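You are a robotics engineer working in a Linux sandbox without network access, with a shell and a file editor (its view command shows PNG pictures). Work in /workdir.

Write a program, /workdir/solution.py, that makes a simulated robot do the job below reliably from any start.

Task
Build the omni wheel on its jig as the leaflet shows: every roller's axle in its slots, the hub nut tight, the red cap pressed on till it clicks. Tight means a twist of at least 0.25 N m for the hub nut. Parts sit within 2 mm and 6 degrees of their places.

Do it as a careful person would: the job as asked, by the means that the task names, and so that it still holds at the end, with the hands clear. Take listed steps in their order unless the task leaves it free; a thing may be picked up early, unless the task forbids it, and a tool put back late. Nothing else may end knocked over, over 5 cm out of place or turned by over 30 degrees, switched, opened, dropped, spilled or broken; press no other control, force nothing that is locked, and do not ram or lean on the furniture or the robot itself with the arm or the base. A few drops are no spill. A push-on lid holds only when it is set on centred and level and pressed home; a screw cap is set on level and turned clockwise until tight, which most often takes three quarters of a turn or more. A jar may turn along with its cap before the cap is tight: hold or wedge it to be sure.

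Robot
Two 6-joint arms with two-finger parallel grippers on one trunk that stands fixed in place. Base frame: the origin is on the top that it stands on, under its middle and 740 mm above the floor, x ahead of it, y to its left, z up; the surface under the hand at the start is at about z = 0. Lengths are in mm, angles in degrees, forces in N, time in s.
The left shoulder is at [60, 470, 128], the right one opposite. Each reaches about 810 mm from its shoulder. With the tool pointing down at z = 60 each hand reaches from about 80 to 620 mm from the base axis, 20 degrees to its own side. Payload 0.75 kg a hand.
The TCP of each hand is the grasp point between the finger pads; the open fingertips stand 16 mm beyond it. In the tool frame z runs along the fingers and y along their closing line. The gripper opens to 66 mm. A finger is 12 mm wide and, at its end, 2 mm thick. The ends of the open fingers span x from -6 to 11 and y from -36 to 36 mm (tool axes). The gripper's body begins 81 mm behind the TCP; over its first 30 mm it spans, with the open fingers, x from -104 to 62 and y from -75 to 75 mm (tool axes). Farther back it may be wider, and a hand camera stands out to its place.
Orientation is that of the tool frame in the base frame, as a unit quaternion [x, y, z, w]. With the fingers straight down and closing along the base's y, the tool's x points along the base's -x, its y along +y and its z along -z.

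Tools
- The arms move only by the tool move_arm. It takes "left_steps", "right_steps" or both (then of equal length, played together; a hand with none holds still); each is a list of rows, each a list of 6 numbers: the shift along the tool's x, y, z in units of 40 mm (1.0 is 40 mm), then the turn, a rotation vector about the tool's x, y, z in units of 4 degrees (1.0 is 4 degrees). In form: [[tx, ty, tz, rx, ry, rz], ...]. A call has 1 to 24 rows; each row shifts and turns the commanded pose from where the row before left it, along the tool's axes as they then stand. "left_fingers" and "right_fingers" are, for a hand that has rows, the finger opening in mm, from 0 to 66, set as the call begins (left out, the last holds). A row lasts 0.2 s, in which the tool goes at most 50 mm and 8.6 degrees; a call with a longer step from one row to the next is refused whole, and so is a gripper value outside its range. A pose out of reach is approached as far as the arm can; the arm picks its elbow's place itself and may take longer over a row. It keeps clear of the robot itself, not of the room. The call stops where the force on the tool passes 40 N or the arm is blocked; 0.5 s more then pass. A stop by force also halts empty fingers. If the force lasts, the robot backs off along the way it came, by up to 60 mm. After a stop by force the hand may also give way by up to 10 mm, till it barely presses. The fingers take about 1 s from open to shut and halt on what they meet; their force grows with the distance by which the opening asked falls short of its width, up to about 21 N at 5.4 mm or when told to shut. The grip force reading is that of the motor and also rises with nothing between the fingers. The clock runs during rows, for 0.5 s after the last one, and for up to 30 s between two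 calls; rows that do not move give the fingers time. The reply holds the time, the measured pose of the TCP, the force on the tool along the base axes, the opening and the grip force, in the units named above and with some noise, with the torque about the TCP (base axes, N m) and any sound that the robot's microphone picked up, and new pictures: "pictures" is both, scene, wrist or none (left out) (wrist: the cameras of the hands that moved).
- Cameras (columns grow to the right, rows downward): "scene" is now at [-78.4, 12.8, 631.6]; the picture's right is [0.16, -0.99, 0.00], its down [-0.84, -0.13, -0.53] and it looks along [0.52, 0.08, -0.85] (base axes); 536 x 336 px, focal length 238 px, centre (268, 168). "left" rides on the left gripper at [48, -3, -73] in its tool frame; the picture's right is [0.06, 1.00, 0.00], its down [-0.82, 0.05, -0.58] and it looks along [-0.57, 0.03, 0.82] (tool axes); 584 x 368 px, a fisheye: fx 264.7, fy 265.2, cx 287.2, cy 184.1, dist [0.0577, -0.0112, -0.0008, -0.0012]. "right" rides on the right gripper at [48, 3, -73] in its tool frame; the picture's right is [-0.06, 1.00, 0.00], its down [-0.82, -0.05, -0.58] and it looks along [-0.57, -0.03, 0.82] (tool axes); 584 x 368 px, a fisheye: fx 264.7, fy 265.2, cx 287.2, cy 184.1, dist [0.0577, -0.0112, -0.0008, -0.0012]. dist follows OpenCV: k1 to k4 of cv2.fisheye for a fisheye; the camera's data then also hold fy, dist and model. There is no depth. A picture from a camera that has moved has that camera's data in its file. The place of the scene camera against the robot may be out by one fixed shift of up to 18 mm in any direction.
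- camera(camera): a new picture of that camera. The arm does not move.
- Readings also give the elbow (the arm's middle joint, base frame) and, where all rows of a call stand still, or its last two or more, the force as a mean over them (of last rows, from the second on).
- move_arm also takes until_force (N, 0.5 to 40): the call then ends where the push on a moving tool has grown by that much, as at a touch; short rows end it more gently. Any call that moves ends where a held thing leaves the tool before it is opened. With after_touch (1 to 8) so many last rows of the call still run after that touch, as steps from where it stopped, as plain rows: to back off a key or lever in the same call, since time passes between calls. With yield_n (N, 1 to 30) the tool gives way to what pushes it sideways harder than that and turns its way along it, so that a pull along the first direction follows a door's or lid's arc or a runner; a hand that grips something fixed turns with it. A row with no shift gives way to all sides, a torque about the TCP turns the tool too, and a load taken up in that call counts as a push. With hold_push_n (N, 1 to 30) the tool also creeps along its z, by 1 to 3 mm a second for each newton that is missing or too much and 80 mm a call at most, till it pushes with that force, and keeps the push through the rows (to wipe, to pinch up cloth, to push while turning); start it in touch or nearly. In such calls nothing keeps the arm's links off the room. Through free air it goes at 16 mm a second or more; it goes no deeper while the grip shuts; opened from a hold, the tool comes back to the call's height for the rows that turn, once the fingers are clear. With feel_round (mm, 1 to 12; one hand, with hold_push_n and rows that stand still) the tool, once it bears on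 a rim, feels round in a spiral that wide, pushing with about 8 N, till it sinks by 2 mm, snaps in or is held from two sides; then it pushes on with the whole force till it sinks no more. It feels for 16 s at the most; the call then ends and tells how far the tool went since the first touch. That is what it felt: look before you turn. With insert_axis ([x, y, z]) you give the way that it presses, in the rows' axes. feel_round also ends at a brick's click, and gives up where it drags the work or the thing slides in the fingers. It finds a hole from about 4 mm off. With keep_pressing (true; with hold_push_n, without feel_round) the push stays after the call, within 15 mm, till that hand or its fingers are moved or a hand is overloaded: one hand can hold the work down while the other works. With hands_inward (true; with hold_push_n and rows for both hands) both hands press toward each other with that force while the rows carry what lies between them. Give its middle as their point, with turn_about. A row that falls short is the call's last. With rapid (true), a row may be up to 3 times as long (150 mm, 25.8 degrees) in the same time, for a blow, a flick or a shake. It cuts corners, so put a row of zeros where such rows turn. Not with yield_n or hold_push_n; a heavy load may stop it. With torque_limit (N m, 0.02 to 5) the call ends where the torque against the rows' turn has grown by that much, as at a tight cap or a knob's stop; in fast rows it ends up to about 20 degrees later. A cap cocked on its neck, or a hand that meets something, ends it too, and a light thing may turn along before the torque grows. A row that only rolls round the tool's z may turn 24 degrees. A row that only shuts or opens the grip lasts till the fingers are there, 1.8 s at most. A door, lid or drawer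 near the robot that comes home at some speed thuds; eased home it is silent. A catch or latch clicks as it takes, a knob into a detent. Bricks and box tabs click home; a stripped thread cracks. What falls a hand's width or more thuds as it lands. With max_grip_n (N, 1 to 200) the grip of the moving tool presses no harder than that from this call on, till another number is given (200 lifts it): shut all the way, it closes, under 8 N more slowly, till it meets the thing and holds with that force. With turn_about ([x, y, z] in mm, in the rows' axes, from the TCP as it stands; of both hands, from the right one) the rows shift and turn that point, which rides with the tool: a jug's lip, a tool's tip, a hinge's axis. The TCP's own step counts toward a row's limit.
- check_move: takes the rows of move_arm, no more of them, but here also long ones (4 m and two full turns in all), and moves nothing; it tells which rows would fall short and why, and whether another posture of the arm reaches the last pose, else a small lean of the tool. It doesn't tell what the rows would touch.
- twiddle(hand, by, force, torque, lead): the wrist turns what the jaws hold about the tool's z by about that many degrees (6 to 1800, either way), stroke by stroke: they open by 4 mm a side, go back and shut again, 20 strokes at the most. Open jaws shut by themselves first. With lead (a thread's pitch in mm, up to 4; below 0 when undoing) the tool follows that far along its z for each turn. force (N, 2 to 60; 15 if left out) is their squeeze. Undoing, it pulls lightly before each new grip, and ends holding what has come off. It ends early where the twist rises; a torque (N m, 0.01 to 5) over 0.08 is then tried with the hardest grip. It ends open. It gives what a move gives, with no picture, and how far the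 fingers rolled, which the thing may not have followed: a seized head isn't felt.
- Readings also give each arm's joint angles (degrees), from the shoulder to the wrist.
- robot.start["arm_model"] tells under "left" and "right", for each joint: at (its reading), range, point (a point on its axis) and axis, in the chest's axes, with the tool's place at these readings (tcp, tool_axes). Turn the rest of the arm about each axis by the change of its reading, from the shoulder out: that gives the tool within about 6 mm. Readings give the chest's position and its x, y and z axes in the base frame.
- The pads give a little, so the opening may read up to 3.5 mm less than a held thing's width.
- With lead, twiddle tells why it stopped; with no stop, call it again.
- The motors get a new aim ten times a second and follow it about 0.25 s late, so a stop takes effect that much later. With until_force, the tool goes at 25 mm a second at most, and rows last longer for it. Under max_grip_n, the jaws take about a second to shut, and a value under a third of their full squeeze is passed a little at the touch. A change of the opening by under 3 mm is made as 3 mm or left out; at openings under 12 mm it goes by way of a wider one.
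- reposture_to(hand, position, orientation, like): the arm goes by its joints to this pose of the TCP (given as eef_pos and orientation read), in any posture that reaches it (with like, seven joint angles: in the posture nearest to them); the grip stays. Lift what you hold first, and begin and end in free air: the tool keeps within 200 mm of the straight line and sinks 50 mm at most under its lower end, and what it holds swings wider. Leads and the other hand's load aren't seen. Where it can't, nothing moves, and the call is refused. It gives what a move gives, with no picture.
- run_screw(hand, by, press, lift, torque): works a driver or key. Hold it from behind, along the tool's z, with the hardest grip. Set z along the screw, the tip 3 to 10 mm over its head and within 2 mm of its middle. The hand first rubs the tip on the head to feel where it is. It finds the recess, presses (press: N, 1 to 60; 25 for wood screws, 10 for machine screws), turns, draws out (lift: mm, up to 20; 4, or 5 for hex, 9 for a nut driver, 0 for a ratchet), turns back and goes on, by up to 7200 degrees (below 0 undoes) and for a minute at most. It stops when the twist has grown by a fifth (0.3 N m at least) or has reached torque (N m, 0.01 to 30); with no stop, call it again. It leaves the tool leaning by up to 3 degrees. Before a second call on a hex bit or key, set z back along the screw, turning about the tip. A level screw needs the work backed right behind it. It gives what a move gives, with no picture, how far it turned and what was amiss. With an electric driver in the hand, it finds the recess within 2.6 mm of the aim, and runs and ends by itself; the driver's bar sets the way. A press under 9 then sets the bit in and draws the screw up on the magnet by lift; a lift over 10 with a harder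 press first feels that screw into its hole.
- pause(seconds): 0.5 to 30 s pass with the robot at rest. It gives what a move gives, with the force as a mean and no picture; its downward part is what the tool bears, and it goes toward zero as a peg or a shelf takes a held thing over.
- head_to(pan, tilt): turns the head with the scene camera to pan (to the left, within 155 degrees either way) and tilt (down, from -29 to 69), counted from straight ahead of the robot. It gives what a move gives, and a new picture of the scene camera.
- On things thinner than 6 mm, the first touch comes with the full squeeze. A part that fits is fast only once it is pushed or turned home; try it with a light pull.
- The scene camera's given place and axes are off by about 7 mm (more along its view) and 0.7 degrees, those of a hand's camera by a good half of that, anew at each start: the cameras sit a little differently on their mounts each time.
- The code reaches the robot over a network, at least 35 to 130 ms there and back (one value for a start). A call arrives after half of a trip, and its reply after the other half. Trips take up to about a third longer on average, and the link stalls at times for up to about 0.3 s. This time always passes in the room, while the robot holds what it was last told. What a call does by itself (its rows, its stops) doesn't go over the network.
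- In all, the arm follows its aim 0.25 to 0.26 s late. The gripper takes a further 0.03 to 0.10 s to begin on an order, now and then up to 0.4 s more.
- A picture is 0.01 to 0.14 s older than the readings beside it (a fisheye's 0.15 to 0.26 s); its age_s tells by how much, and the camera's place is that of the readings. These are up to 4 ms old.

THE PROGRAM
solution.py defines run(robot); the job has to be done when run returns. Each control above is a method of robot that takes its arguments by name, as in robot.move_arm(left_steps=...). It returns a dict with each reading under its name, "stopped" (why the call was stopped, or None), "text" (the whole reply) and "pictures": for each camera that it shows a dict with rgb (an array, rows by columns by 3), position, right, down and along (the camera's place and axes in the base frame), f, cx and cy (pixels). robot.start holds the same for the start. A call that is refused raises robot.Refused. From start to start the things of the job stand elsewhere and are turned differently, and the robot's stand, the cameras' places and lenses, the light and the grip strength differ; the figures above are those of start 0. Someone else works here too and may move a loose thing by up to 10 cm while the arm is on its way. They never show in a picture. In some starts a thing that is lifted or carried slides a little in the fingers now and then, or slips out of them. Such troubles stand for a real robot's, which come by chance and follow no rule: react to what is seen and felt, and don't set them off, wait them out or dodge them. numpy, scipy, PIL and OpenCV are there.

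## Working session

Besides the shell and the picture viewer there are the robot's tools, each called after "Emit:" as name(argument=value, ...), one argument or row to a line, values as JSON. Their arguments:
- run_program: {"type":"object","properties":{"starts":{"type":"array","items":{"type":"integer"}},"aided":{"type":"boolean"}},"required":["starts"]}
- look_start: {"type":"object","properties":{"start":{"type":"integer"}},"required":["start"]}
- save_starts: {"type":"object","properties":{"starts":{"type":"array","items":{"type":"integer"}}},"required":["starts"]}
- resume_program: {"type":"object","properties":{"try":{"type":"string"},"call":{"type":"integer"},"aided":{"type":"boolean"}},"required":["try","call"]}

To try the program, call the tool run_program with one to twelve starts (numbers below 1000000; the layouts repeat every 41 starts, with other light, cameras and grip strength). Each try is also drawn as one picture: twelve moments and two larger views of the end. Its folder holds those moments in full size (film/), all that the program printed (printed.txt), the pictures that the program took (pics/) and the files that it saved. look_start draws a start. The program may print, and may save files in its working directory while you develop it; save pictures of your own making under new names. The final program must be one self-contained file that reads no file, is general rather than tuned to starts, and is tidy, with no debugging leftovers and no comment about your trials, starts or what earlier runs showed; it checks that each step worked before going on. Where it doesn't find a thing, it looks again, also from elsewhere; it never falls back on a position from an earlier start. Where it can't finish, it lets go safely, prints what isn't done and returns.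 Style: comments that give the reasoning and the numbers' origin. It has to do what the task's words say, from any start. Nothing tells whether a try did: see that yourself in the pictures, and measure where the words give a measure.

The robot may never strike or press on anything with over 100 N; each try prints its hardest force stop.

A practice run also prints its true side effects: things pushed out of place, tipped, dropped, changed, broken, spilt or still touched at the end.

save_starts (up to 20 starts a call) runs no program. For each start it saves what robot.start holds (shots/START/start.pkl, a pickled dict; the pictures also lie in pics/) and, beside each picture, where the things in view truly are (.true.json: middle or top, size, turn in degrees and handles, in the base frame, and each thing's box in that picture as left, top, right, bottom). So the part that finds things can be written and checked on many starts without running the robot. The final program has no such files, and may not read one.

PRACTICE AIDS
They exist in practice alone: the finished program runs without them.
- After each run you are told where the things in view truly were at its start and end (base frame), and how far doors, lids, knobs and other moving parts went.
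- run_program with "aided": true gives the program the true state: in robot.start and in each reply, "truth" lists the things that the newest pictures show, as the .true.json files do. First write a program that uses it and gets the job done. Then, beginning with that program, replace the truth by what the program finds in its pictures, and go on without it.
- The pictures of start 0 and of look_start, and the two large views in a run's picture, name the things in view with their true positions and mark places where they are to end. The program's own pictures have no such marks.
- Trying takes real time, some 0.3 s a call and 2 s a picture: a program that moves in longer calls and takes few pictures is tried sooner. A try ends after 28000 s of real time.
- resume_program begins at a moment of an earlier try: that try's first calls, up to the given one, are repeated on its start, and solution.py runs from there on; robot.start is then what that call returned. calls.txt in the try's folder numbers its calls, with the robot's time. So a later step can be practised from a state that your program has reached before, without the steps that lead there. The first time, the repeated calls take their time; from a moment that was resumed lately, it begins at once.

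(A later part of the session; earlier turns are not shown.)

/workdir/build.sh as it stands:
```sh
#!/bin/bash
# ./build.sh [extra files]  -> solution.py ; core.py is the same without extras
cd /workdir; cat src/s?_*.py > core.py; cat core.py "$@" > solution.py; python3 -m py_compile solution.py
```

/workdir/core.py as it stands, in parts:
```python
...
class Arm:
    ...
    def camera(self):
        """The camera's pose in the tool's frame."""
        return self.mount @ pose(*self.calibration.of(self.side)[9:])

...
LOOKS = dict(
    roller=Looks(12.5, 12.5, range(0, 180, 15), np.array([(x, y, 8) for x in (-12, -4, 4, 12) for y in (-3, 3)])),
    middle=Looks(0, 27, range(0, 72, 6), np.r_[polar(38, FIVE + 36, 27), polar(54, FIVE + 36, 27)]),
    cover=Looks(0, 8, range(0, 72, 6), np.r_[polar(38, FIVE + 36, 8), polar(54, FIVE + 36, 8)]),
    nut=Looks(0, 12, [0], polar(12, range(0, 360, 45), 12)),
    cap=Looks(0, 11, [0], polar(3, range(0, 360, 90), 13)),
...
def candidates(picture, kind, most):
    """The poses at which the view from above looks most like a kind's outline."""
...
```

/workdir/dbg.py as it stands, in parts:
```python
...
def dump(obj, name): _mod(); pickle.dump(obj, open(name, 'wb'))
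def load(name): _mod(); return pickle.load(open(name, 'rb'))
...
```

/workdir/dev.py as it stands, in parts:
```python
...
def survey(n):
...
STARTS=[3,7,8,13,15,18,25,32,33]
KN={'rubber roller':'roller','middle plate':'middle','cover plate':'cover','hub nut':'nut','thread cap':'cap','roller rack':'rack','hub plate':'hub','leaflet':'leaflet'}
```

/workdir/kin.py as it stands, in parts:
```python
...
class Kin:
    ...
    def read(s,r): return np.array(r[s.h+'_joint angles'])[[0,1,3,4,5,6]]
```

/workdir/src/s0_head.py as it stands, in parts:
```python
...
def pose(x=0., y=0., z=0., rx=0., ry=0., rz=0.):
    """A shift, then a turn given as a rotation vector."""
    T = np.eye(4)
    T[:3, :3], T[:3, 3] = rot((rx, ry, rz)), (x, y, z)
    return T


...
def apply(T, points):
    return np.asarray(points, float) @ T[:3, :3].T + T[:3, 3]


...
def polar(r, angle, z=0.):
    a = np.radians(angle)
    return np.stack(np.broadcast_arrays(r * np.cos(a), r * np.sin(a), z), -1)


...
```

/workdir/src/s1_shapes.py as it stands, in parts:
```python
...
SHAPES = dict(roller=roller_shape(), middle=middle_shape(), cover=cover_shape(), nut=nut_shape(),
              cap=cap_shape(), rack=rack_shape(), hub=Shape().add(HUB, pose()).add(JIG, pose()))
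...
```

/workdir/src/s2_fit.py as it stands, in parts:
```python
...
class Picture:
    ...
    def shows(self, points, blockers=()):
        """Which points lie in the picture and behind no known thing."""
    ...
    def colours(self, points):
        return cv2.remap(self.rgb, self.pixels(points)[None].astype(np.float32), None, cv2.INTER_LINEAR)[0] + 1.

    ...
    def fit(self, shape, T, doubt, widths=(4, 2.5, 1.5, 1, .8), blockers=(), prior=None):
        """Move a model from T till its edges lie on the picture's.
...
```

```bash
cd /workdir && cat src/s2_fit.py src/s4_see.py
```

```text
# ---------------------------------------------------------------------------------------------
# Fitting a model to a picture
# ---------------------------------------------------------------------------------------------

def grain_of(image):
    """The edges' direction as a doubled angle, fading out under 4 grey levels a pixel."""
    smooth = cv2.GaussianBlur(image, (0, 0), .8)
    gx, gy = cv2.Sobel(smooth, -1, 1, 0) / 8, cv2.Sobel(smooth, -1, 0, 1) / 8
    xx, xy, yy = (gx * gx).sum(2), (gx * gy).sum(2), (gy * gy).sum(2)
    return cv2.GaussianBlur(np.dstack([xx - yy, 2 * xy]) / (xx + yy + 16)[..., None], (0, 0), 1.2)


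def doubled(normals):
    return np.c_[normals[:, 0] ** 2 - normals[:, 1] ** 2, 2 * normals.prod(1)]


class Picture:
    """One picture, with the camera's pose and the known things that stand in its view."""

    GAMMA = 1.5     # undoes enough of the camera's tone curve for an edge to lie where it looks

    def __init__(self, data, camera=None):
        self.rgb = data['rgb']
        self.focal = np.array([data['f'], data.get('fy', data['f'])])
        self.centre = np.array([data['cx'], data['cy']])
        self.dist = data.get('dist')
        self.given = placed(data['position'], orthonormal([data['right'], data['down'], data['along']]))
        self.camera = self.given if camera is None else camera
        self.blockers = []                      # (shape, pose, margin)
        self.linear = cv2.GaussianBlur(255 * (self.rgb.astype(np.float32) / 255) ** self.GAMMA, (0, 0), .6)
        self.grain = grain_of(self.linear)

    def move_to(self, camera):
        """Correct the camera's pose; the hand in the picture goes with it."""
        shift = camera @ inv(self.camera)
        self.camera, self.blockers = camera, [(shape, shift @ T, margin) for shape, T, margin in self.blockers]

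    def _bend(self, angle):
        return 1 + sum(k * angle ** (2 * n + 2) for n, k in enumerate(self.dist))

    def project(self, points):
        """The pixels of points that are given in the camera's frame."""
        if self.dist is None:
            return points[..., :2] / np.maximum(points[..., 2:], 1e-6) * self.focal + self.centre
        r = np.hypot(points[..., 0], points[..., 1]) + 1e-9
        angle = np.minimum(np.arctan2(r, points[..., 2]), 1.6)
        return points[..., :2] * (angle * self._bend(angle) / r)[..., None] * self.focal + self.centre

    def pixels(self, points):
        return self.project(apply(inv(self.camera), points))

    def rays(self, pixels):
        """Unit rays in the camera's frame."""
        m = (np.asarray(pixels, float) - self.centre) / self.focal
        r = np.linalg.norm(m, axis=-1, keepdims=True) + 1e-9
        angle = np.arctan(r)
        if self.dist is not None:
            for _ in range(8):
                angle = r / self._bend(angle)
        return np.concatenate([m * np.sin(angle) / r, np.cos(angle)], -1)

    def shows(self, points, blockers=()):
        """Which points lie in the picture and behind no known thing."""
        local = apply(inv(self.camera), points)
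        u, v = self.project(local).T
        height, width = self.rgb.shape[:2]
        ok = (u > 4) & (u < width - 5) & (v > 4) & (v < height - 5)
        ok &= local[:, 2] > .55 * np.hypot(local[:, 0], local[:, 1])    # a fisheye's round frame
        for shape, T, margin in [*self.blockers, *blockers]:
            back = inv(T)
            ok[ok] = ~shape.hides(apply(back, points[ok]), apply(back, self.camera[:3, 3]), margin)
        return ok

    def colours(self, points):
        return cv2.remap(self.rgb, self.pixels(points)[None].astype(np.float32), None, cv2.INTER_LINEAR)[0] + 1.

    def visible_edges(self, shape, T, blockers=()):
        eye = apply(inv(T), self.camera[:3, 3])
        edges = shape.edges(eye)
        edges = edges[self.shows(apply(T, edges[:, :3]), blockers)]
        sight = edges[:, :3] - eye
        sight /= np.linalg.norm(sight, axis=1, keepdims=True)
        edges = edges[abs((sight * edges[:, 3:]).sum(1)) < .95]         # not those seen end on
        return edges[~shape.hides(edges[:, :3], eye)]

    def outline(self, edges, T):
        """The pixels of edge points, and the edges' normals there."""
        pixels = self.pixels(apply(T, edges[:, :3]))
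        along = self.pixels(apply(T, edges[:, :3] + .1 * edges[:, 3:])) - pixels
        return pixels, along[:, ::-1] * (-1, 1) / (np.linalg.norm(along, axis=1, keepdims=True) + 1e-12)

    def steps(self, pixels, normals, reach):
        """Along each normal: where the colour steps, and how sure (0 to 1) each step is."""
        k = np.arange(-reach - 1, reach + 1.01, .5)
        tangents = normals[:, ::-1] * (1, -1)
        grid = (pixels[:, None, None] + k[:, None] * normals[:, None, None]
                + np.array([-1.5, 0, 1.5])[:, None, None] * tangents[:, None, None])
        colour = cv2.remap(self.linear, grid.astype(np.float32).reshape(-1, len(k), 2), None, cv2.INTER_CUBIC,
                           borderMode=cv2.BORDER_REPLICATE).reshape(len(pixels), 3, len(k), 3).mean(1)
        slope = np.linalg.norm(colour[:, 2:] - colour[:, :-2], axis=2)
        # The cameras' grain is about 1.5 grey levels in the dark and 5.5 in white.
        grey = (np.maximum(colour.mean(2)[:, 2:-2], 0) / 255 + 1e-3) ** (1 / self.GAMMA)
        noise = (1.5 + 4 * grey) * self.GAMMA * grey ** (self.GAMMA - 1)
        a, b, c = slope[:, :-2], slope[:, 1:-1], slope[:, 2:]
        peak = (b > a) & (b >= c)
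        where = k[2:-2] + .25 * (a - c) / np.minimum(a - 2 * b + c, -1e-6)
        return np.where(peak, where, 0), np.where(peak, b ** 2 / (b ** 2 + (1.5 * noise) ** 2), 0)

    def slide(self, shape, T, reach, blockers=()):
        """Swing a model about the camera, by up to reach pixels, to where its edges fit best."""
        edges = self.visible_edges(shape, T, blockers)
        if len(edges) < 8:
            return T
        pixels, normals = self.outline(edges[::max(1, len(edges) // 300)], T)
        shifts = np.arange(-(reach // 2), reach // 2 + 1) * 2
        u, v = np.round(pixels).astype(int).T
        grain = self.grain[np.clip(v[:, None, None] + shifts[:, None], 0, self.rgb.shape[0] - 1),
                           np.clip(u[:, None, None] + shifts, 0, self.rgb.shape[1] - 1)]
        match = np.einsum('nk,nijk->ij', doubled(normals), grain)
        row, column = np.unravel_index(match.argmax(), match.shape)
        middle = pixels.mean(0)
        swing = np.degrees(np.cross(self.rays(middle), self.rays(middle + (shifts[column], shifts[row]))))
        return self.camera @ pose(0, 0, 0, *swing) @ inv(self.camera) @ T

    def fit(self, shape, T, doubt, widths=(4, 2.5, 1.5, 1, .8), blockers=(), prior=None):
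        """Move a model from T till its edges lie on the picture's.

        doubt is the spread of the six pose numbers about prior (or T), in the model's own frame.
        Each round weighs the colour steps that lie within about its width (pixels) of an edge.
        """
        prior = T if prior is None else prior
        stiffness = np.diag(1 / np.array(doubt, float) ** 2)
        for n, width in enumerate(widths):
            if n % 2 == 0:
                edges = self.visible_edges(shape, T, blockers)
            if len(edges) < 8:
                return Fit(prior, 0., 0, stiffness)
            pixels, normals = self.outline(edges, T)
            where, sure = self.steps(pixels, normals, np.ceil(2.5 * width))
            J = np.array([((self.pixels(apply(T @ pose(*d), edges[:, :3])) - pixels) * normals).sum(1) * 100
                          for d in np.eye(6) * .01]).T
            strain, change = twist(inv(prior) @ T), np.zeros(6)
            for _ in range(5):
                w = sure * np.exp(-.5 * ((where - (J @ change)[:, None]) / width) ** 2)
                total = w.sum(1) + 1e-9
                weight = (w * sure).sum(1) / (total + .25) / (2 * width) ** 2
                information = J.T @ (J * weight[:, None]) + stiffness
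                change = np.linalg.solve(information, J.T @ (weight * (w * where).sum(1) / total) - stiffness @ strain)
            T = T @ pose(*change)
        score = (sure * (abs(where - (J @ change)[:, None]) < 1)).max(1).mean()
        return Fit(T, score, len(edges), information)


class Fit:
    """A fitted pose; score is the share of the count visible edge points that lie on an edge."""

    def __init__(self, T, score, count, information):
        self.pose, self.score, self.count, self.spread = T, float(score), count, np.linalg.inv(information)


# ---------------------------------------------------------------------------------------------
# Finding things on the table
# ---------------------------------------------------------------------------------------------

AREA = (-90, 680), (-640, 640)      # x and y of the table, as far as a hand can pick from it
CELL = 2.                           # mm a pixel, in the views from above

# For each kind: its origin's height when it lies on the table, the height of the outline that is
# searched for, the turns to try, and points on its upper faces that show its colour.
Looks = namedtuple('Looks', 'rest plane turns face')
LOOKS = dict(
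    roller=Looks(12.5, 12.5, range(0, 180, 15), np.array([(x, y, 8) for x in (-12, -4, 4, 12) for y in (-3, 3)])),
    middle=Looks(0, 27, range(0, 72, 6), np.r_[polar(38, FIVE + 36, 27), polar(54, FIVE + 36, 27)]),
    cover=Looks(0, 8, range(0, 72, 6), np.r_[polar(38, FIVE + 36, 8), polar(54, FIVE + 36, 8)]),
    nut=Looks(0, 12, [0], polar(12, range(0, 360, 45), 12)),
    cap=Looks(0, 11, [0], polar(3, range(0, 360, 90), 13)),
    rack=Looks(0, 20, range(0, 180, 3), np.array([(x, y, 20) for x in range(-112, 113, 25) for y in (-27, 27)])),
    hub=Looks(0, HUB_TOP, range(0, 72, 6), np.r_[polar(30, FIVE, HUB_TOP), polar(54, FIVE, HUB_TOP)]))


@cache
def templates(kind):
    """A kind's outline from straight above, as a grain kernel for each of its turns."""
    shape, looks, eye = SHAPES[kind], LOOKS[kind], np.array([0, 0, 5000.])
    edges = shape.edges(eye)
    edges = edges[(abs(edges[:, 2] + looks.rest - looks.plane) < 3) & (abs(edges[:, 5]) < .5)]
    edges = edges[~shape.hides(edges[:, :3], eye)]
    half = int(np.hypot(edges[:, 0], edges[:, 1]).max() / CELL) + 1
    kernels = np.zeros((len(looks.turns), 2 * half + 1, 2 * half + 1, 2), np.float32)
    for kernel, turn in zip(kernels, looks.turns):
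        u, v = np.round(apply(pose(rz=turn), edges[:, :3])[:, :2].T / CELL).astype(int) + half
        np.add.at(kernel, (v, u), doubled(apply(pose(rz=turn + 90), edges[:, 3:])[:, :2]) / len(edges))
    return kernels


def candidates(picture, kind, most):
    """The poses at which the view from above looks most like a kind's outline."""
    looks, eye = LOOKS[kind], picture.camera[:3, 3]
    span = 1.4 * eye[2]                         # beyond 55 degrees from straight down it is too skewed
    xs, ys = (np.arange(max(low, at - span), min(high, at + span), CELL) for (low, high), at in zip(AREA, eye))
    points = np.stack(np.broadcast_arrays(xs, ys[:, None], looks.plane), -1)
    view = cv2.remap(picture.linear, picture.pixels(points).astype(np.float32), None, cv2.INTER_LINEAR)
    coarse = points[1::3, 1::3]
    shown = picture.shows(coarse.reshape(-1, 3)).reshape(coarse.shape[:2]).astype(np.float32)
    grain = grain_of(view) * cv2.resize(shown, view.shape[1::-1])[..., None]
    match = np.array([sum(cv2.filter2D(grain[..., k], -1, kernel[..., k], borderType=cv2.BORDER_CONSTANT)
                          for k in (0, 1)) for kernel in templates(kind)])
    best = match.max(0)
    rows, columns = np.nonzero((best == cv2.dilate(best, np.ones((9, 9)))) & (best > .15))
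    order = np.argsort(-best[rows, columns])[:most]
    return [(pose(xs[u], ys[v], looks.rest, rz=looks.turns[match[:, v, u].argmax()]), best[v, u])
            for v, u in zip(rows[order], columns[order])]
```

```bash
cd /workdir && cat src/s3_arm.py
```

```text
# ---------------------------------------------------------------------------------------------
# The arms
# ---------------------------------------------------------------------------------------------

SIDES = ('left', 'right')
OPEN = 66.


class Calibration:
    """A Kalman filter for what the readings don't tell.

    For each arm: six joint offsets, the sag of three joints under their load, and the camera's
    error on its mount (six numbers). Then the hub's x, y and heading, which both arms see.
    """

    def __init__(self):
        arm = [1, 1, 1, 2, 2, 2] + [.5, .5, 1] + [3, 3, 4, .3, .3, .3]      # the task's error figures
        self.state = np.zeros(33)
        self.spread = np.diag(np.array(2 * arm + [30, 30, 10]) ** 2.)

    def of(self, side):
        return self.state[15 * SIDES.index(side):][:15]

    @property
    def hub(self):
        return pose(*self.state[30:32], rz=self.state[32])

    def learn(self, misfit, noise):
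        """Take in a measurement: misfit() is zero, give or take noise, at the true state."""
        before = self.state.copy()
        for _ in range(2):
            here, value = self.state.copy(), misfit()
            J = np.zeros((len(value), len(here)))
            for k, step in enumerate(np.eye(len(here)) * .01):
                self.state = here + step
                J[:, k] = (misfit() - value) * 100
            value = value + J @ (before - here)
            weight = np.linalg.inv(J @ self.spread @ J.T + noise)
            if value @ weight @ value > 60:     # far beyond chance for six numbers: a false fit
                self.state = before
                return False
            gain = self.spread @ J.T @ weight
            self.state = before - gain @ value
        self.spread = self.spread - gain @ J @ self.spread
        return True


class Arm:
    """One arm. Poses here are those where the tool truly is, as far as the calibration knows.

    Its joints q are: waist, the upper arm's lean from upright, the elbow's bend, forearm roll,
    wrist bend, wrist roll.
    """

    # The joints' ranges in arm_model, less a margin; the elbow stays well short of straight.
    LOWEST = np.array([-170, -85, 14, -120, 12, -170])
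    HIGHEST = np.array([170, 78, 160, 120, 122, 170])
    # How far off a joint comes to rest after a small move, as measured.
    SCATTER = np.array([.07, .2, .25, .1, .13, .15])

    def __init__(self, robot, side, calibration):
        self.robot, self.side, self.calibration = robot, side, calibration
        model = robot.start['arm_model'][side]
        shoulder, elbow, wrist = np.array(model['point'])[[1, 3, 5]]
        self.shoulder = shoulder + robot.start['chest position']
        self.links = np.linalg.norm([elbow - shoulder, wrist - elbow, model['tcp'] - wrist], axis=1)
        self.note(robot.start)
        self.mount = inv(self.forward(self.q)) @ Picture(robot.start['pictures'][side]).given
        self.aim = self.q.copy()                # the joints of the commanded pose
        self.bias = np.zeros((2, 6))            # what has been learnt on top of play()
        self.lately = np.zeros((2, 6))          # and on top of that, from the last moves at this spot
        self.lost = False                       # whether a stop has left the commanded pose unknown
        self.load = None                        # (shape, its pose in the tool's frame)

    def forward(self, q):
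        upper, fore, hand = self.links
        return (pose(*self.shoulder, rz=q[0]) @ pose(ry=q[1]) @ pose(z=upper, ry=q[2]) @ pose(z=fore, rz=q[3])
                @ pose(ry=q[4]) @ pose(z=hand, rz=q[5]))

    def inverse(self, T):
        upper, fore, hand = self.links
        w = T[:3, 3] - hand * T[:3, 2] - self.shoulder
        bend = np.arccos(np.clip((w @ w - upper ** 2 - fore ** 2) / (2 * upper * fore), -1, 1))
        lean = np.arctan2(np.hypot(*w[:2]), w[2]) - np.arctan2(fore * np.sin(bend), upper + fore * np.cos(bend))
        q = np.degrees([np.arctan2(w[1], w[0]), lean, bend])
        R = (rot((0, 0, q[0])) @ rot((0, q[1] + q[2], 0))).T @ T[:3, :3]
        return np.r_[q, np.degrees([np.arctan2(R[1, 2], R[0, 2]), np.arccos(np.clip(R[2, 2], -1, 1)),
                                    np.arctan2(R[2, 1], -R[2, 0])])]

    @staticmethod
    def loads(q):
        """The weight's leverage on shoulder, elbow and wrist; about 1 when stretched out level."""
        upper, fore, hand = np.sin(np.radians([q[1], q[1] + q[2], q[1] + q[2] + q[4]]))
        return np.array([(upper + fore) / 2, fore, hand])

    def offsets(self, q):
        numbers = self.calibration.of(self.side)
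        shoulder, elbow, wrist = numbers[6:9] * self.loads(q)
        return numbers[:6] + (0, shoulder, elbow, 0, wrist, 0)

    def tool_at(self, q):
        return self.forward(q + self.offsets(q))

    def joints_for(self, T):
        q = self.inverse(T)
        return q - self.offsets(q - self.offsets(q))

    @property
    def tool(self):
        return self.tool_at(self.q)

    @property
    def camera(self):
        """The camera's pose in the tool's frame."""
        return self.mount @ pose(*self.calibration.of(self.side)[9:])

    def slack(self, T):
        """How many degrees the joints have to spare at a pose; below 0 it is out of reach."""
        q = self.joints_for(T)
        return min((q - self.LOWEST).min(), (self.HIGHEST - q).min())

    def play(self, q):
        """Command less reading, for a joint that last moved down (row 0) or up (row 1). Measured
        on slow ramps; the shoulder's friction grows with its load."""
        load = self.loads(q)[0]
        return self.bias + [[-.15, -.35 - 2.7 * load, -.7, -.13, -.25, -.25],
                            [.15, .5 - 1.1 * load, 0., .13, .2, .25]]

    def note(self, reply):
        self.reply = reply
        self.q = self.inverse(placed(reply[self.side + '_eef_pos'],
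                                     Rotation.from_quat(reply[self.side + '_orientation']).as_matrix()))
        self.opening = reply[self.side + '_grip_width']
        return reply

    def send(self, aims, fingers=None, **options):
        """Command a run of joint angles, one row each, or more where a row's limits ask for it."""
        rows = []
        for aim in aims:
            step = twist(inv(self.forward(self.aim)) @ self.forward(aim))
            n = int(max(np.linalg.norm(step[:3]) / 45, np.linalg.norm(step[3:]) / 8)) + 1
            for q in np.linspace(self.aim, aim, n + 1)[1:]:
                rows.append((twist(inv(self.forward(self.aim)) @ self.forward(q)) / (40, 40, 40, 4, 4, 4)).tolist())
                self.aim = q
        if fingers is not None:
            options[self.side + '_fingers'] = float(fingers)
        for first in range(0, len(rows), 24):
            options[self.side + '_steps'] = rows[first:first + 24]
            if self.note(self.robot.move_arm(**options))['stopped']:
                self.lost = True
                self.aim = self.q + self.play(self.q).mean(0)
                break
        return self.reply

    def follow(self, path, free=True, **options):
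        """Go through a run of joint angles. Each joint is commanded beyond its goal by the play
        that its friction takes up in the direction it is going. A joint left so creeps on; so in
        free air the command at last goes back into the middle of the play."""
        start, lead, aims = self.q, self.aim - self.q, []
        if abs(path[-1] - start).max() > 3:
            self.lately *= 0
        for before, q in zip([start, *path], path):
            down, up = self.play(q) + self.lately
            lead = np.where(q > before + 1e-4, up, np.where(q < before - 1e-4, down, lead))
            aims.append(q + lead)
        if free:
            aims += [aims[-1], q + self.play(q).mean(0)]
        self.send(aims, **options)
        if free and not self.lost:
            for k in np.flatnonzero((q - start) * (q - before) > 1e-8):
                rising, miss = int(q[k] > before[k]), np.clip(q[k] - self.q[k], -.5, .5)
                self.lately[rising, k] += .6 * miss
                if abs(q[k] - start[k]) > .3:
                    self.bias[rising, k] += .1 * miss
                    self.bias[:, k] += .07 * miss
        return self.reply

    def glide(self, goal, pace=6., **options):
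        """Move straight to a pose at pace mm a row, slowing down at the end."""
        start = self.tool
        shift, turn = goal[:3, 3] - start[:3, 3], rotvec(goal[:3, :3] @ start[:3, :3].T)
        n = int(np.ceil(max(np.linalg.norm(shift) / pace, np.linalg.norm(turn) / min(pace, 5), 1)))
        shares = np.r_[np.arange(1, n) / n, 1 - .3 / n, 1]
        return self.follow([self.joints_for(placed(start[:3, 3] + s * shift, rot(s * turn) @ start[:3, :3]))
                            for s in shares], **options)

    def correction(self, goal, allowed, point):
        """The joint move that should leave the least error at a point of the tool, and the error
        now; errors count in units of allowed (x, y, z and turns, base axes). A joint that moves
        comes to rest a little off, so it is used only where it does more good than harm."""
        def error(q):
            T = self.tool_at(q)
            return np.r_[apply(goal, point) - apply(T, point), rotvec(goal[:3, :3] @ T[:3, :3].T)] / allowed

        now = error(self.q)
        J = np.array([now - error(self.q + step) for step in np.eye(6) * .01]).T * 100
        harm = ((J * self.SCATTER) ** 2).sum(0)
        best, least = np.zeros(6), now @ now
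        for choice in range(1, 64):
            used = (choice >> np.arange(6) & 1).astype(bool)
            move = np.linalg.solve(J[:, used].T @ J[:, used] + .02 * np.eye(used.sum()), J[:, used].T @ now)
            left = ((now - J[:, used] @ move) ** 2).sum() + harm[used].sum()
            if left < least:
                best, least = np.zeros(6), left
                best[used] = move
        return best, now

    def settle(self, goal, allowed, point=FINGERTIP, tries=6):
        """Work the error of a point of the tool down to what is allowed."""
        for _ in range(tries):
            move, error = self.correction(goal, np.array(allowed, float), point)
            if abs(error).max() < 1 or not move.any():
                break
            self.follow([self.q + move])

    def lever(self, point):
        """How far a point of the tool sinks for a degree of the shoulder."""
        return np.radians(np.hypot(*(apply(self.tool, point) - self.shoulder)[:2]))

    def swung(self, T, height, point=FINGERTIP):
        """A pose as it is when the shoulder alone has raised a point of it by height."""
        q = self.joints_for(T)
        q[1] -= height / np.radians(np.hypot(*(apply(T, point) - self.shoulder)[:2]))
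        return self.tool_at(q)

    def sink(self, z, point=FINGERTIP, tries=4, within=.8):
        """Lower a point of the tool to a height by the shoulder alone. The other joints stay
        stuck in their friction meanwhile, so it does not wander sideways."""
        for n in range(tries):
            way = (apply(self.tool, point)[2] - z)
            if way < within:
                break
            way = max(way - 1.5, way / 2) if n == 0 else way    # the first move may overshoot
            shares = np.linspace(0, 1, int(way / 2) + 2)[1:]
            self.follow([self.q + (0, s * way / self.lever(point), 0, 0, 0, 0) for s in shares])
        return apply(self.tool, point)[2] - z

    def resync(self):
        """In free air: give the robot a commanded pose that is known again."""
        T = self.forward(self.aim)
        self.note(self.robot.reposture_to(hand=self.side, position=T[:3, 3].tolist(),
                                          orientation=Rotation.from_matrix(T[:3, :3]).as_quat().tolist()))
        self.lost = False

    def set_fingers(self, opening, **options):
        return self.send([self.aim], opening, **options)

    def look(self):
        """A picture from the hand's camera, with the fingers and the load marked as in the way."""
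        data = self.robot.camera(camera=self.side)['pictures'][self.side]
        picture = Picture(data, self.tool @ self.camera)
        picture.blockers.append((jaws(self.opening), self.tool, 1.2))
        return picture

    def learn_from(self, picture, fit, expected, which=range(6)):
        """Calibrate on a thing whose true pose is expected(), in those of its six numbers that count."""
        seen, which = inv(picture.camera) @ fit.pose, list(which)
        noise = fit.spread + np.diag([.4, .4, .4, .15, .15, .15]) ** 2      # what the arm model leaves over
        known = self.calibration.learn(lambda: twist(inv(expected()) @ self.tool @ self.camera @ seen)[which],
                                       noise[np.ix_(which, which)])
        picture.move_to(self.tool @ self.camera)
        fit.pose = picture.camera @ seen
        return known



    def find_fingers(self):
        """Calibrate the camera's place on its mount, from the open fingers over the table."""
        picture, shape, tool = self.look(), jaws(self.opening), self.tool
        picture.blockers.clear()
        fits = [picture.fit(shape, picture.slide(shape, pose(*depth * picture.camera[:3, 2]) @ tool, 20),
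                            (4, 4, 4, .7, .7, .7), prior=tool) for depth in range(-9, 10, 3)]

        def merit(fit):
            """A finger's hollow has edges too, but only the true ones have the bright table beside them."""
            beside = [(x, m * (self.opening / 2 - 2), 16) for x in (0, 4, 8) for m in (1, -1)]
            return fit.score + picture.colours(apply(fit.pose, beside)).mean(1).min() / 500

        best = max(fits, key=merit)
        return best.score > .6 and self.learn_from(picture, best, lambda: self.tool)
```

```bash
cd /workdir && cat dev.py dbg.py ex.py e13.py; cat lay.py | head -40; ls runs | tail -30
```

```text
import json,glob,pickle,sys
exec(open('/workdir/core.py').read())
_src=open('/workdir/dbg.py').read(); exec(_src)
from plot import grid
def loadp(f):
    d=json.load(open(f[:-4]+'.json')); d['rgb']=cv2.imread(f)[...,::-1].copy(); return d
class FakeRobot:
    def __init__(s,n): s.start=pickle.load(open(f'/workdir/shots/{n}/start.pkl','rb'))
    Refused=Exception
class U(pickle.Unpickler):
    def find_class(s,m,n):
        return globals()[n] if n in('Arm','Calibration','Shape','Picture','Fit','Job','Hand','Thing') else super().find_class(m,n)
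def unp(f): return U(open(f,'rb')).load()
import lay
def survey(n):
    A,scene,views,truths=unp(glob.glob(f'/workdir/runs/02[01]_start{n}/views.pkl')[-1]); pics=[]
    for s,q,op,d in views:
        a=A[s]; T=a.tool_at(q); p=Picture(d,T@a.camera); p.blockers.append((jaws(op),T,1.2)); pics.append(p)
    tr={}
    for L in truths+[lay.truth(n)]:
        for x in L:
            if not any(k[0]==x['name'] and np.hypot(*(np.array(k[1])-x['centre'])[:2])<12 for k in tr): tr[(x['name'],tuple(x['centre']))]=x
    return A,Picture(scene),pics,list(tr.values())
STARTS=[3,7,8,13,15,18,25,32,33]
KN={'rubber roller':'roller','middle plate':'middle','cover plate':'cover','hub nut':'nut','thread cap':'cap','roller rack':'rack','hub plate':'hub','leaflet':'leaflet'}


# ---- development only ----
import pickle, time, builtins
np.set_printoptions(suppress=True, linewidth=200, precision=2)
LOG = []
class Spy:
    def __init__(s, robot): s.r = robot; s.start = robot.start; s.Refused = robot.Refused; s.n = 0; s.truth = robot.start.get('truth', []); s.t = 0; LOG.append(('start', {}, {k: v for k, v in robot.start.items() if k != 'pictures'}))
    def __getattr__(s, name):
        f = getattr(s.r, name)
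        def g(**k):
            s.n += 1; r = f(**k); s.t = r.get('t', s.t)
            if r.get('truth'): s.truth = r['truth']
            LOG.append((name, k, {a: b for a, b in r.items() if a != 'pictures'}))
            if r.get('stopped'): print(f'  [{s.n}] STOP', r['stopped'][:150])
            return r
        return g
def savelog(): pickle.dump(LOG, open('log.pkl', 'wb'))
def down(x, y, z, yaw=0, pitch=0, roll=0): return pose(x, y, z, rz=yaw) @ pose(ry=180) @ pose(ry=pitch) @ pose(rx=roll)
def draw(pic, items, k=2, g=.75):
    im = cv2.resize((255 * (pic.rgb[..., ::-1] / 255.) ** g).astype(np.uint8), None, fx=k, fy=k, interpolation=cv2.INTER_CUBIC)
    for j, (shape, T, *bl) in enumerate(items):
        e = pic.visible_edges(shape, T, *bl)
        if len(e):
            for u, v in pic.pixels(apply(T, e[:, :3])): cv2.circle(im, (int(((u + .5) * k - .5) * 16), int(((v + .5) * k - .5) * 16)), 10, [(0, 255, 255), (255, 0, 255), (255, 255, 0)][j % 3], -1, cv2.LINE_AA, 4)
    return np.ascontiguousarray(im[::-1, ::-1] if pic.dist is not None else im)
def jmove(a, goal, **k):
    q0, q1 = a.q, a.joints_for(goal); n = int(np.ceil(max(abs(q1 - q0).max() / 3.5, 2)))
    return a.follow([q0 + (q1 - q0) * s for s in np.r_[np.arange(1, n) / n, 1 - .3 / n, 1]], **k)
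import sys, types
def _mod():
    m = types.ModuleType(__name__); m.__dict__.update(globals()); sys.modules[__name__] = m
def dump(obj, name): _mod(); pickle.dump(obj, open(name, 'wb'))
def load(name): _mod(); return pickle.load(open(name, 'rb'))
Spy.__reduce__ = lambda s: (int, ())
OUT=open('out.txt','w')
def P(*a): print(*a,file=OUT,flush=True)
def T_of(t,z=None): return pose(*t['centre'][:2],t['centre'][2] if z is None else z,rz=t['yaw'])
N=[0]
def save(pic,*items): N[0]+=1; cv2.imwrite(f'd{N[0]:03d}.png',draw(pic,items)); return f'd{N[0]}'
NAME=dict(middle='middle plate',cover='cover plate',nut='hub nut',cap='thread cap',hub='hub plate')
def tr(robot,kind): return [(t['centre'],t['yaw'],t['tilt']) for t in robot.truth if t['name']==NAME[kind]]
def hubfit(a,pic,shape,reach=20):
    cal=a.calibration; T=pic.slide(shape,cal.hub,reach); f=pic.fit(shape,T,(5,5,5,3,3,3)); d=twist(inv(cal.hub)@f.pose)
    ok=f.count>120 and a.learn_from(pic,f,lambda:cal.hub); P(' hub',round(f.score,2),f.count,d,ok)
    if not ok: f.pose=cal.hub
    return f
def calib(a,shape):
    H=a.calibration.hub[:3,3]; w=a.inverse(a.calibration.hub@pose(z=150,ry=180))[0]; far=max(0,np.hypot(*(H-a.shoulder)[:2])-480)*.2
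    for k,(yaw,pitch,roll,z) in enumerate([(0,0,0,190),(80,8,10,170),(-80,12,-8,165),(0,25,0,160)]):
        g=down(H[0],H[1],z,w+yaw,pitch,roll)@pose(x=15); g=placed(g[:3,3],rot(polar(-far,w+90))@g[:3,:3]); jmove(a,g); pic=a.look()
        if k==0:
            S=jaws(a.opening); pic.blockers.clear(); T=pic.slide(S,a.tool,16); f=pic.fit(S,T,(3,3,3,1,1,1)); a.learn_from(pic,f,lambda:a.tool); pic.blockers.append((S,a.tool,1.2))
        f=hubfit(a,pic,shape,reach=60 if k<2 else 30)
    P('cal',a.calibration.of(a.side),a.calibration.state[30:])
def pick(robot,a,kind,X,zg,pitch,xo,opening):
    S=SHAPES[kind]; w=a.inverse(X@pose(z=150,ry=180))[0]
    gr=lambda X:pose(*X[:3,3])@pose(z=zg,rz=w)@pose(ry=180+pitch)@pose(-xo,0,-14.9)
    jmove(a,raised(gr(X),160),fingers=opening); a.glide(raised(gr(X),60),20); pic=a.look(); fs=[]
    for t in range(0,72,12) if kind in('middle','cover') else (0,):
        T=X@pose(rz=t); fs.append(pic.fit(S,pic.slide(S,T,50),(5,5,3,1,1,10)))
    f=max(fs,key=lambda f:f.score); P(kind,round(f.score,2),twist(inv(X)@f.pose),save(pic,(S,f.pose)))
    if kind in('middle','cover'): P(a.learn_from(pic,f,lambda:pose(*f.pose[:2,3],rz=heading(f.pose)),(2,3,4)),twist(f.pose))
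    X=f.pose; a.glide(raised(gr(X),22),8); pic=a.look(); f=pic.fit(S,X,(2,2,2,1,1,2)); P(' again',round(f.score,2),twist(inv(X)@f.pose),save(pic,(S,f.pose))); X=f.pose
    if kind in('nut','cap'): X[2,3]=0
    g=gr(X); a.glide(a.swung(g,10),4); a.settle(a.swung(g,apply(a.tool,FINGERTIP)[2]-apply(g,FINGERTIP)[2]),(.7,.7,3,.7,.7,2)); n=robot.n; a.sink(apply(g,FINGERTIP)[2]); P(' sink calls',robot.n-n)
    P(' grasp err',twist(inv(g)@a.tool)); a.set_fingers(0); held=inv(a.tool)@X; held[1,3]=0
    a.glide(raised(g,150+14.9-zg*0),12); return reheld(a,a.look(),S,held,True)
def reheld(a,pic,S,held,sv=False,bl=()):
    keep=pic.blockers; pic.blockers=[(jaws(a.opening),a.tool,.5)]
    f=pic.fit(S,a.tool@held,(2,2,2,3,3,2),blockers=bl); P(' held',a.opening,round(f.score,2),twist(inv(a.tool@held)@f.pose),np.sqrt(np.diag(f.spread)),save(pic,(S,f.pose,bl)) if sv else ''); pic.blockers=keep
    return inv(a.tool)@f.pose
def over(robot,a,kind,held,wheel,hs):
    S=SHAPES[kind]; cal=a.calibration; five=kind in('middle','cover'); w=a.inverse(cal.hub@pose(z=150,ry=180))[0]
    turn=min(FIVE if five else range(0,360,5),key=lambda t:abs(a.inverse(cal.hub@pose(z=100,rz=t)@inv(held))[5])); hubT=cal.hub
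    goal=lambda z:hubT@pose(z=z,rz=turn)@inv(held)
    P(' slack',a.slack(goal(140)),a.joints_for(goal(140))); jmove(a,goal(145))
    for h in hs:
        a.glide(goal(h),4); a.settle(goal(h),(.6,.6,2,.5,.5,1),held[:3,3])
        pic=a.look(); held=reheld(a,pic,S,held); pic.blockers.append((S,a.tool@held,1.5)); f=hubfit(a,pic,wheel,8); hubT=f.pose; pic.blockers.pop(); P(save(pic,(S,a.tool@held),(wheel,hubT,[(S,a.tool@held,1)])))
    st=lambda:(twist(inv(hubT@pose(rz=turn))@a.tool@held),a.reply[a.side+'_force'],a.reply[a.side+'_wrist_torque'],robot.n)
    a.settle(goal(h),(.5,.5,2,.4,.4,1),held[:3,3]); P(' hover',*st())
    return goal,st,held
def park(a): a.glide(raised(a.tool,60),12); jmove(a,down(280,a.shoulder[1]*1.02,260,0))
def run(robot):
  try:
    robot=Spy(robot); cal=Calibration(); A={s:Arm(robot,s,cal) for s in SIDES}; views=[]
    truth={t['name']:t for t in robot.truth}
    for s,m in(('left',1),('right',-1)): jmove(A[s],down(280,m*480,260,0)); A[s].resync()
    scene=robot.camera(camera='scene'); truths=[robot.start['truth'],scene['truth']]; scene=scene['pictures']['scene']
    hub={t['name']:t for t in truths[0]+truths[1]}['hub plate']; cal.state[30:]=hub['centre'][0]+2,hub['centre'][1],180
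    wheel=Shape().add(HUB,pose()).add(JIG,pose(),False)
    def look(a):
        r=robot.camera(camera=a.side); views.append((a.side,a.q.copy(),a.opening,r['pictures'][a.side])); truths.append(r['truth'])
        pic=Picture(r['pictures'][a.side],a.tool@a.camera); pic.blockers.append((jaws(a.opening),a.tool,1.2)); return pic
    for s,m in(('left',1),('right',-1)):
        a=A[s]; P(a.find_fingers())
        H=cal.hub[:3,3]; w=a.inverse(cal.hub@pose(z=150,ry=180))[0]; far=max(0,np.hypot(*(H-a.shoulder)[:2])-480)*.2
        for k,(yaw,pitch,roll,z) in enumerate([(0,0,0,190),(80,8,10,170),(-80,12,-8,165),(0,25,0,160)]):
            g=down(H[0],H[1],z,w+yaw,pitch,roll)@pose(x=15); g=placed(g[:3,3],rot(polar(-far,w+90))@g[:3,:3]); jmove(a,g); hubfit(a,look(a),wheel,reach=60 if k<2 else 30)
        for x,pitch in((190,22),(190,3),(270,0),(370,-4),(380,-24)):
            jmove(a,down(x,m*260,275,0,pitch)); look(a)
        jmove(a,down(280,m*480,260,0))
    dump((A,scene,views,truths),'views.pkl')
  finally: savelog()
from kin import *
def truth(s):
    d={}
    for t in (s,s+41):
        for f in glob.glob(f'shots/{t}/pics/*.true.json'):
            for x in json.load(open(f))['things']:
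                if not any(k[0]==x['name'] and np.hypot(*(np.array(k[1])-x['centre'])[:2])<12 for k in d): d[(x['name'],tuple(x['centre']))]=x
    return list(d.values())
if __name__=='__main__':
    ims=[]
    for s in range(41):
        T=truth(s); pic=loadpic(f'shots/{s}/pics/000_scene.png')
        hub=[t['centre'] for t in T if t['name']=='hub plate']; racks=[t for t in T if t['name']=='roller rack']
        out=[]
        for t in T:
            if t['name'] in('rubber roller','hub nut','thread cap'):
                c=np.array(t['centre'][:2]); msg=''
                if hub and np.hypot(*(c-hub[0][:2]-[2,0]))<100: msg+=f" hub{(c-hub[0][:2]-[2,0]).astype(int)}"
                for r in racks:
                    l=rv([0,0,r['yaw']])[:2,:2].T@(c-r['centre'][:2])
                    if abs(l[0])<52 and abs(l[1])<140: msg+=f" rack{l.round().astype(int)}"
                if np.hypot(*c)<100: msg+=f' pole{c.astype(int)}'
                for o in T:
                    if o is not t and o['name']!='roller rack' and o['name']!='hub plate':
                        dd=np.hypot(*(c-o['centre'][:2]))-o['size'][1]/2-t['size'][1]/2
                        if dd<18: msg+=f" {o['name'][:6]}{dd:.0f}"
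                if msg: out.append(f"{t['name'].split()[1]} y{t['yaw']:.0f} z{t['centre'][2]:.0f}{msg}")
        print(s,len(racks),'; '.join(out))
        ims.append(rect(pic,pic.T,(330,0),0,330,0.42))
    sheet([np.ascontiguousarray(i) for i in ims[:36]],'v/a.png',6)
002_start1
005_start0
006_start0
007_start0
008_start0
008_start1
009_start1
010_start0
011_start1
012_start1
013_start1
014_start1
015_start1
016_start1
017_start1
018_start1
019_start0
019_start1
020_start10
020_start13
020_start15
020_start18
020_start25
020_start3
020_start32
020_start33
020_start7
020_start8
```

View /workdir/start0/pics/000_scene.png

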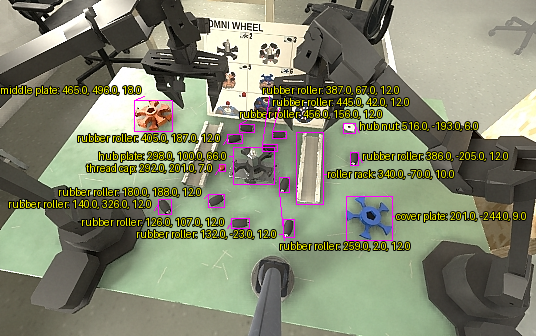

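```bash
cd /workdir && ./build.sh && cat > g1.py <<'E'
exec(open('dev.py').read())
import time
DOUBT=dict(roller=(6,6,2,.01,3,12),middle=(5,5,2,1,1,8),cover=(5,5,2,1,1,8),nut=(5,5,2,1,1,.01),cap=(5,5,2,1,1,.01))
rows=[]
for n in STARTS:
    A,scene,pics,tr=survey(n); cal=A['left'].calibration
    for i,p in enumerate(pics):
        if i%9<4 and i%9!=0: continue
        p.blockers.append((SHAPES['hub'],cal.hub,1))
        white=np.percentile(p.rgb.reshape(-1,3),70,axis=0)
        for kind,most in dict(roller=16,middle=3,cover=3,nut=4,cap=8).items():
            t0=time.time(); C=candidates(p,kind,most); t1=time.time()
            for T,m in C:
                f=p.fit(SHAPES[kind],T,DOUBT[kind])
                face=apply(f.pose,LOOKS[kind].face); col=np.median(p.colours(face),0)
                r=np.hypot(*SHAPES[kind].corners[:,:2].T).max()+12
                ring=apply(pose(*f.pose[:2,3]),polar(r,np.arange(0,360,15))); ok=p.shows(ring); tab=np.median(p.colours(ring)[ok],0) if ok.any() else np.ones(3)
                d=[(np.hypot(*(np.array(t['centre'][:2])-f.pose[:2,3])),t) for t in tr if KN.get(t['name'])==kind]
                d,t=min(d,key=lambda x:x[0]) if d else (999,None)
                near=min([(np.hypot(*(np.array(t['centre'][:2])-f.pose[:2,3])),t['name']) for t in tr])
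                rows.append(dict(n=n,i=i,kind=kind,m=m,score=f.score,count=f.count,col=col,tab=tab,d=d,T=f.pose,t=t,near=near,shown=p.shows(face).mean(),dist=np.linalg.norm(f.pose[:3,3]-p.camera[:3,3]),dt=t1-t0))
pickle.dump(rows,open('g1.pkl','wb'))
E
time python3 g1.py; cat > g2.py <<'E'
import pickle,numpy as np
np.set_printoptions(suppress=True,linewidth=200,precision=2)
R=pickle.load(open('g1.pkl','rb'))
for kind in('roller','middle','cover','nut','cap'):
    r=[x for x in R if x['kind']==kind]; print(kind,len(r),'dt',np.mean([x['dt'] for x in r]))
    for name,sel in(('true',[x for x in r if x['d']<14 and x['shown']>.9]),('false',[x for x in r if x['d']>=22 and x['shown']>.9])):
        q=lambda f:np.percentile([f(x) for x in sel],[0,3,10,50,90,97,100])
        print(' ',name,len(sel),'score',q(lambda x:x['score']),'match',q(lambda x:x['m']),'count',q(lambda x:x['count']))
        print('     lum',q(lambda x:x['col'].mean()/x['tab'].mean()),'r/g',q(lambda x:x['col'][0]/x['col'][1]),'b/g',q(lambda x:x['col'][2]/x['col'][1]))
E
python3 g2.py
```

```text
roller 1728 dt 0.159047387264393
  true 110 score [0.53 0.82 0.88 0.93 0.97 0.98 0.99] match [0.46 0.51 0.53 0.59 0.64 0.66 0.69] count [127. 132. 140. 143. 147. 149. 151.]
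     lum [0.33 0.4  0.42 0.48 0.53 0.55 0.57] r/g [0.91 0.92 0.95 1.   1.04 1.05 1.07] b/g [0.9  0.91 0.93 0.96 1.03 1.04 1.05]
  false 1609 score [0.18 0.28 0.34 0.47 0.6  0.67 0.79] match [0.41 0.49 0.52 0.59 0.64 0.67 0.7 ] count [ 76. 123. 131. 141. 147. 150. 151.]
     lum [0.25 0.59 0.75 1.11 1.34 1.49 2.04] r/g [0.77 0.85 0.92 0.99 1.04 1.12 1.99] b/g [0.47 0.83 0.86 0.92 0.98 1.   1.35]
middle 300 dt 0.21594220240910847
  true 15 score [0.41 0.41 0.57 0.88 0.9  0.92 0.92] match [0.32 0.33 0.37 0.48 0.53 0.53 0.53] count [785.   798.44 821.   862.   923.4  937.7  944.  ]
     lum [0.9  0.91 0.94 1.05 1.12 1.17 1.2 ] r/g [1.35 1.4  1.48 1.71 1.93 1.99 2.01] b/g [0.53 0.54 0.55 0.67 0.78 0.79 0.8 ]
  false 184 score [0.11 0.15 0.19 0.27 0.35 0.4  0.47] match [0.15 0.15 0.16 0.18 0.22 0.44 0.47] count [660.   744.96 761.9  841.5  905.7  927.1  951.  ]
     lum [0.34 0.69 0.79 0.95 1.13 1.32 1.53] r/g [0.55 0.62 0.81 0.87 1.06 1.21 2.05] b/g [0.77 0.79 0.81 0.87 1.09 1.82 1.87]
cover 324 dt 0.21678120560116237
  true 14 score [0.85 0.86 0.88 0.92 0.94 0.96 0.96] match [0.48 0.49 0.51 0.54 0.56 0.57 0.57] count [420.   424.68 434.4  458.5  485.7  488.44 490.  ]
     lum [0.69 0.71 0.75 0.78 0.81 0.84 0.85] r/g [0.56 0.57 0.59 0.62 0.65 0.67 0.68] b/g [1.7  1.72 1.76 1.85 1.9  1.94 1.96]
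  false 221 score [0.15 0.19 0.22 0.3  0.5  0.68 0.81] match [0.17 0.2  0.21 0.24 0.3  0.51 0.58] count [396.  423.  444.  468.  483.  487.4 491. ]
     lum [0.62 0.75 0.84 0.97 1.1  1.21 1.44] r/g [0.72 0.78 0.82 0.89 1.14 1.99 2.09] b/g [0.53 0.59 0.78 0.85 0.92 1.   1.27]
nut 432 dt 0.045711153083377414
  true 40 score [0.81 0.81 0.85 0.92 0.95 0.96 0.96] match [0.5  0.53 0.62 0.79 0.81 0.81 0.82] count [115.   132.53 141.8  160.   161.   162.   162.  ]
     lum [1.06 1.1  1.26 1.47 1.59 1.6  1.68] r/g [0.95 0.96 0.96 0.99 1.02 1.02 1.03] b/g [0.88 0.91 0.91 0.97 1.   1.01 1.01]
  false 379 score [0.21 0.35 0.42 0.52 0.65 0.71 0.83] match [0.31 0.35 0.38 0.47 0.58 0.61 0.66] count [123. 141. 142. 160. 161. 162. 162.]
     lum [0.26 0.36 0.41 0.52 1.09 1.33 1.8 ] r/g [0.56 0.63 0.86 0.99 1.22 1.98 2.74] b/g [0.26 0.55 0.84 0.95 1.04 1.74 1.85]
cap 864 dt 0.03646760295938562
  true 47 score [0.48 0.51 0.59 0.88 0.92 0.94 0.97] match [0.39 0.41 0.5  0.59 0.71 0.76 0.78] count [ 89.   120.42 134.   150.   151.   155.86 158.  ]
     lum [0.25 0.36 0.52 0.82 0.9  0.99 1.04] r/g [1.67 1.73 2.01 2.4  2.78 2.93 3.02] b/g [0.62 0.75 0.87 0.9  0.95 0.97 0.97]
  false 811 score [0.14 0.31 0.4  0.59 0.77 0.86 0.93] match [0.31 0.36 0.4  0.46 0.63 0.67 0.72] count [ 67. 126. 128. 150. 155. 158. 159.]
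     lum [0.11 0.28 0.43 0.94 1.53 1.74 2.05] r/g [0.5  0.61 0.78 1.01 2.28 2.78 7.33] b/g [0.15 0.51 0.72 0.92 1.19 1.83 2.1 ]
real	2m4.746s
user	3m11.265s
sys	0m0.440s
```

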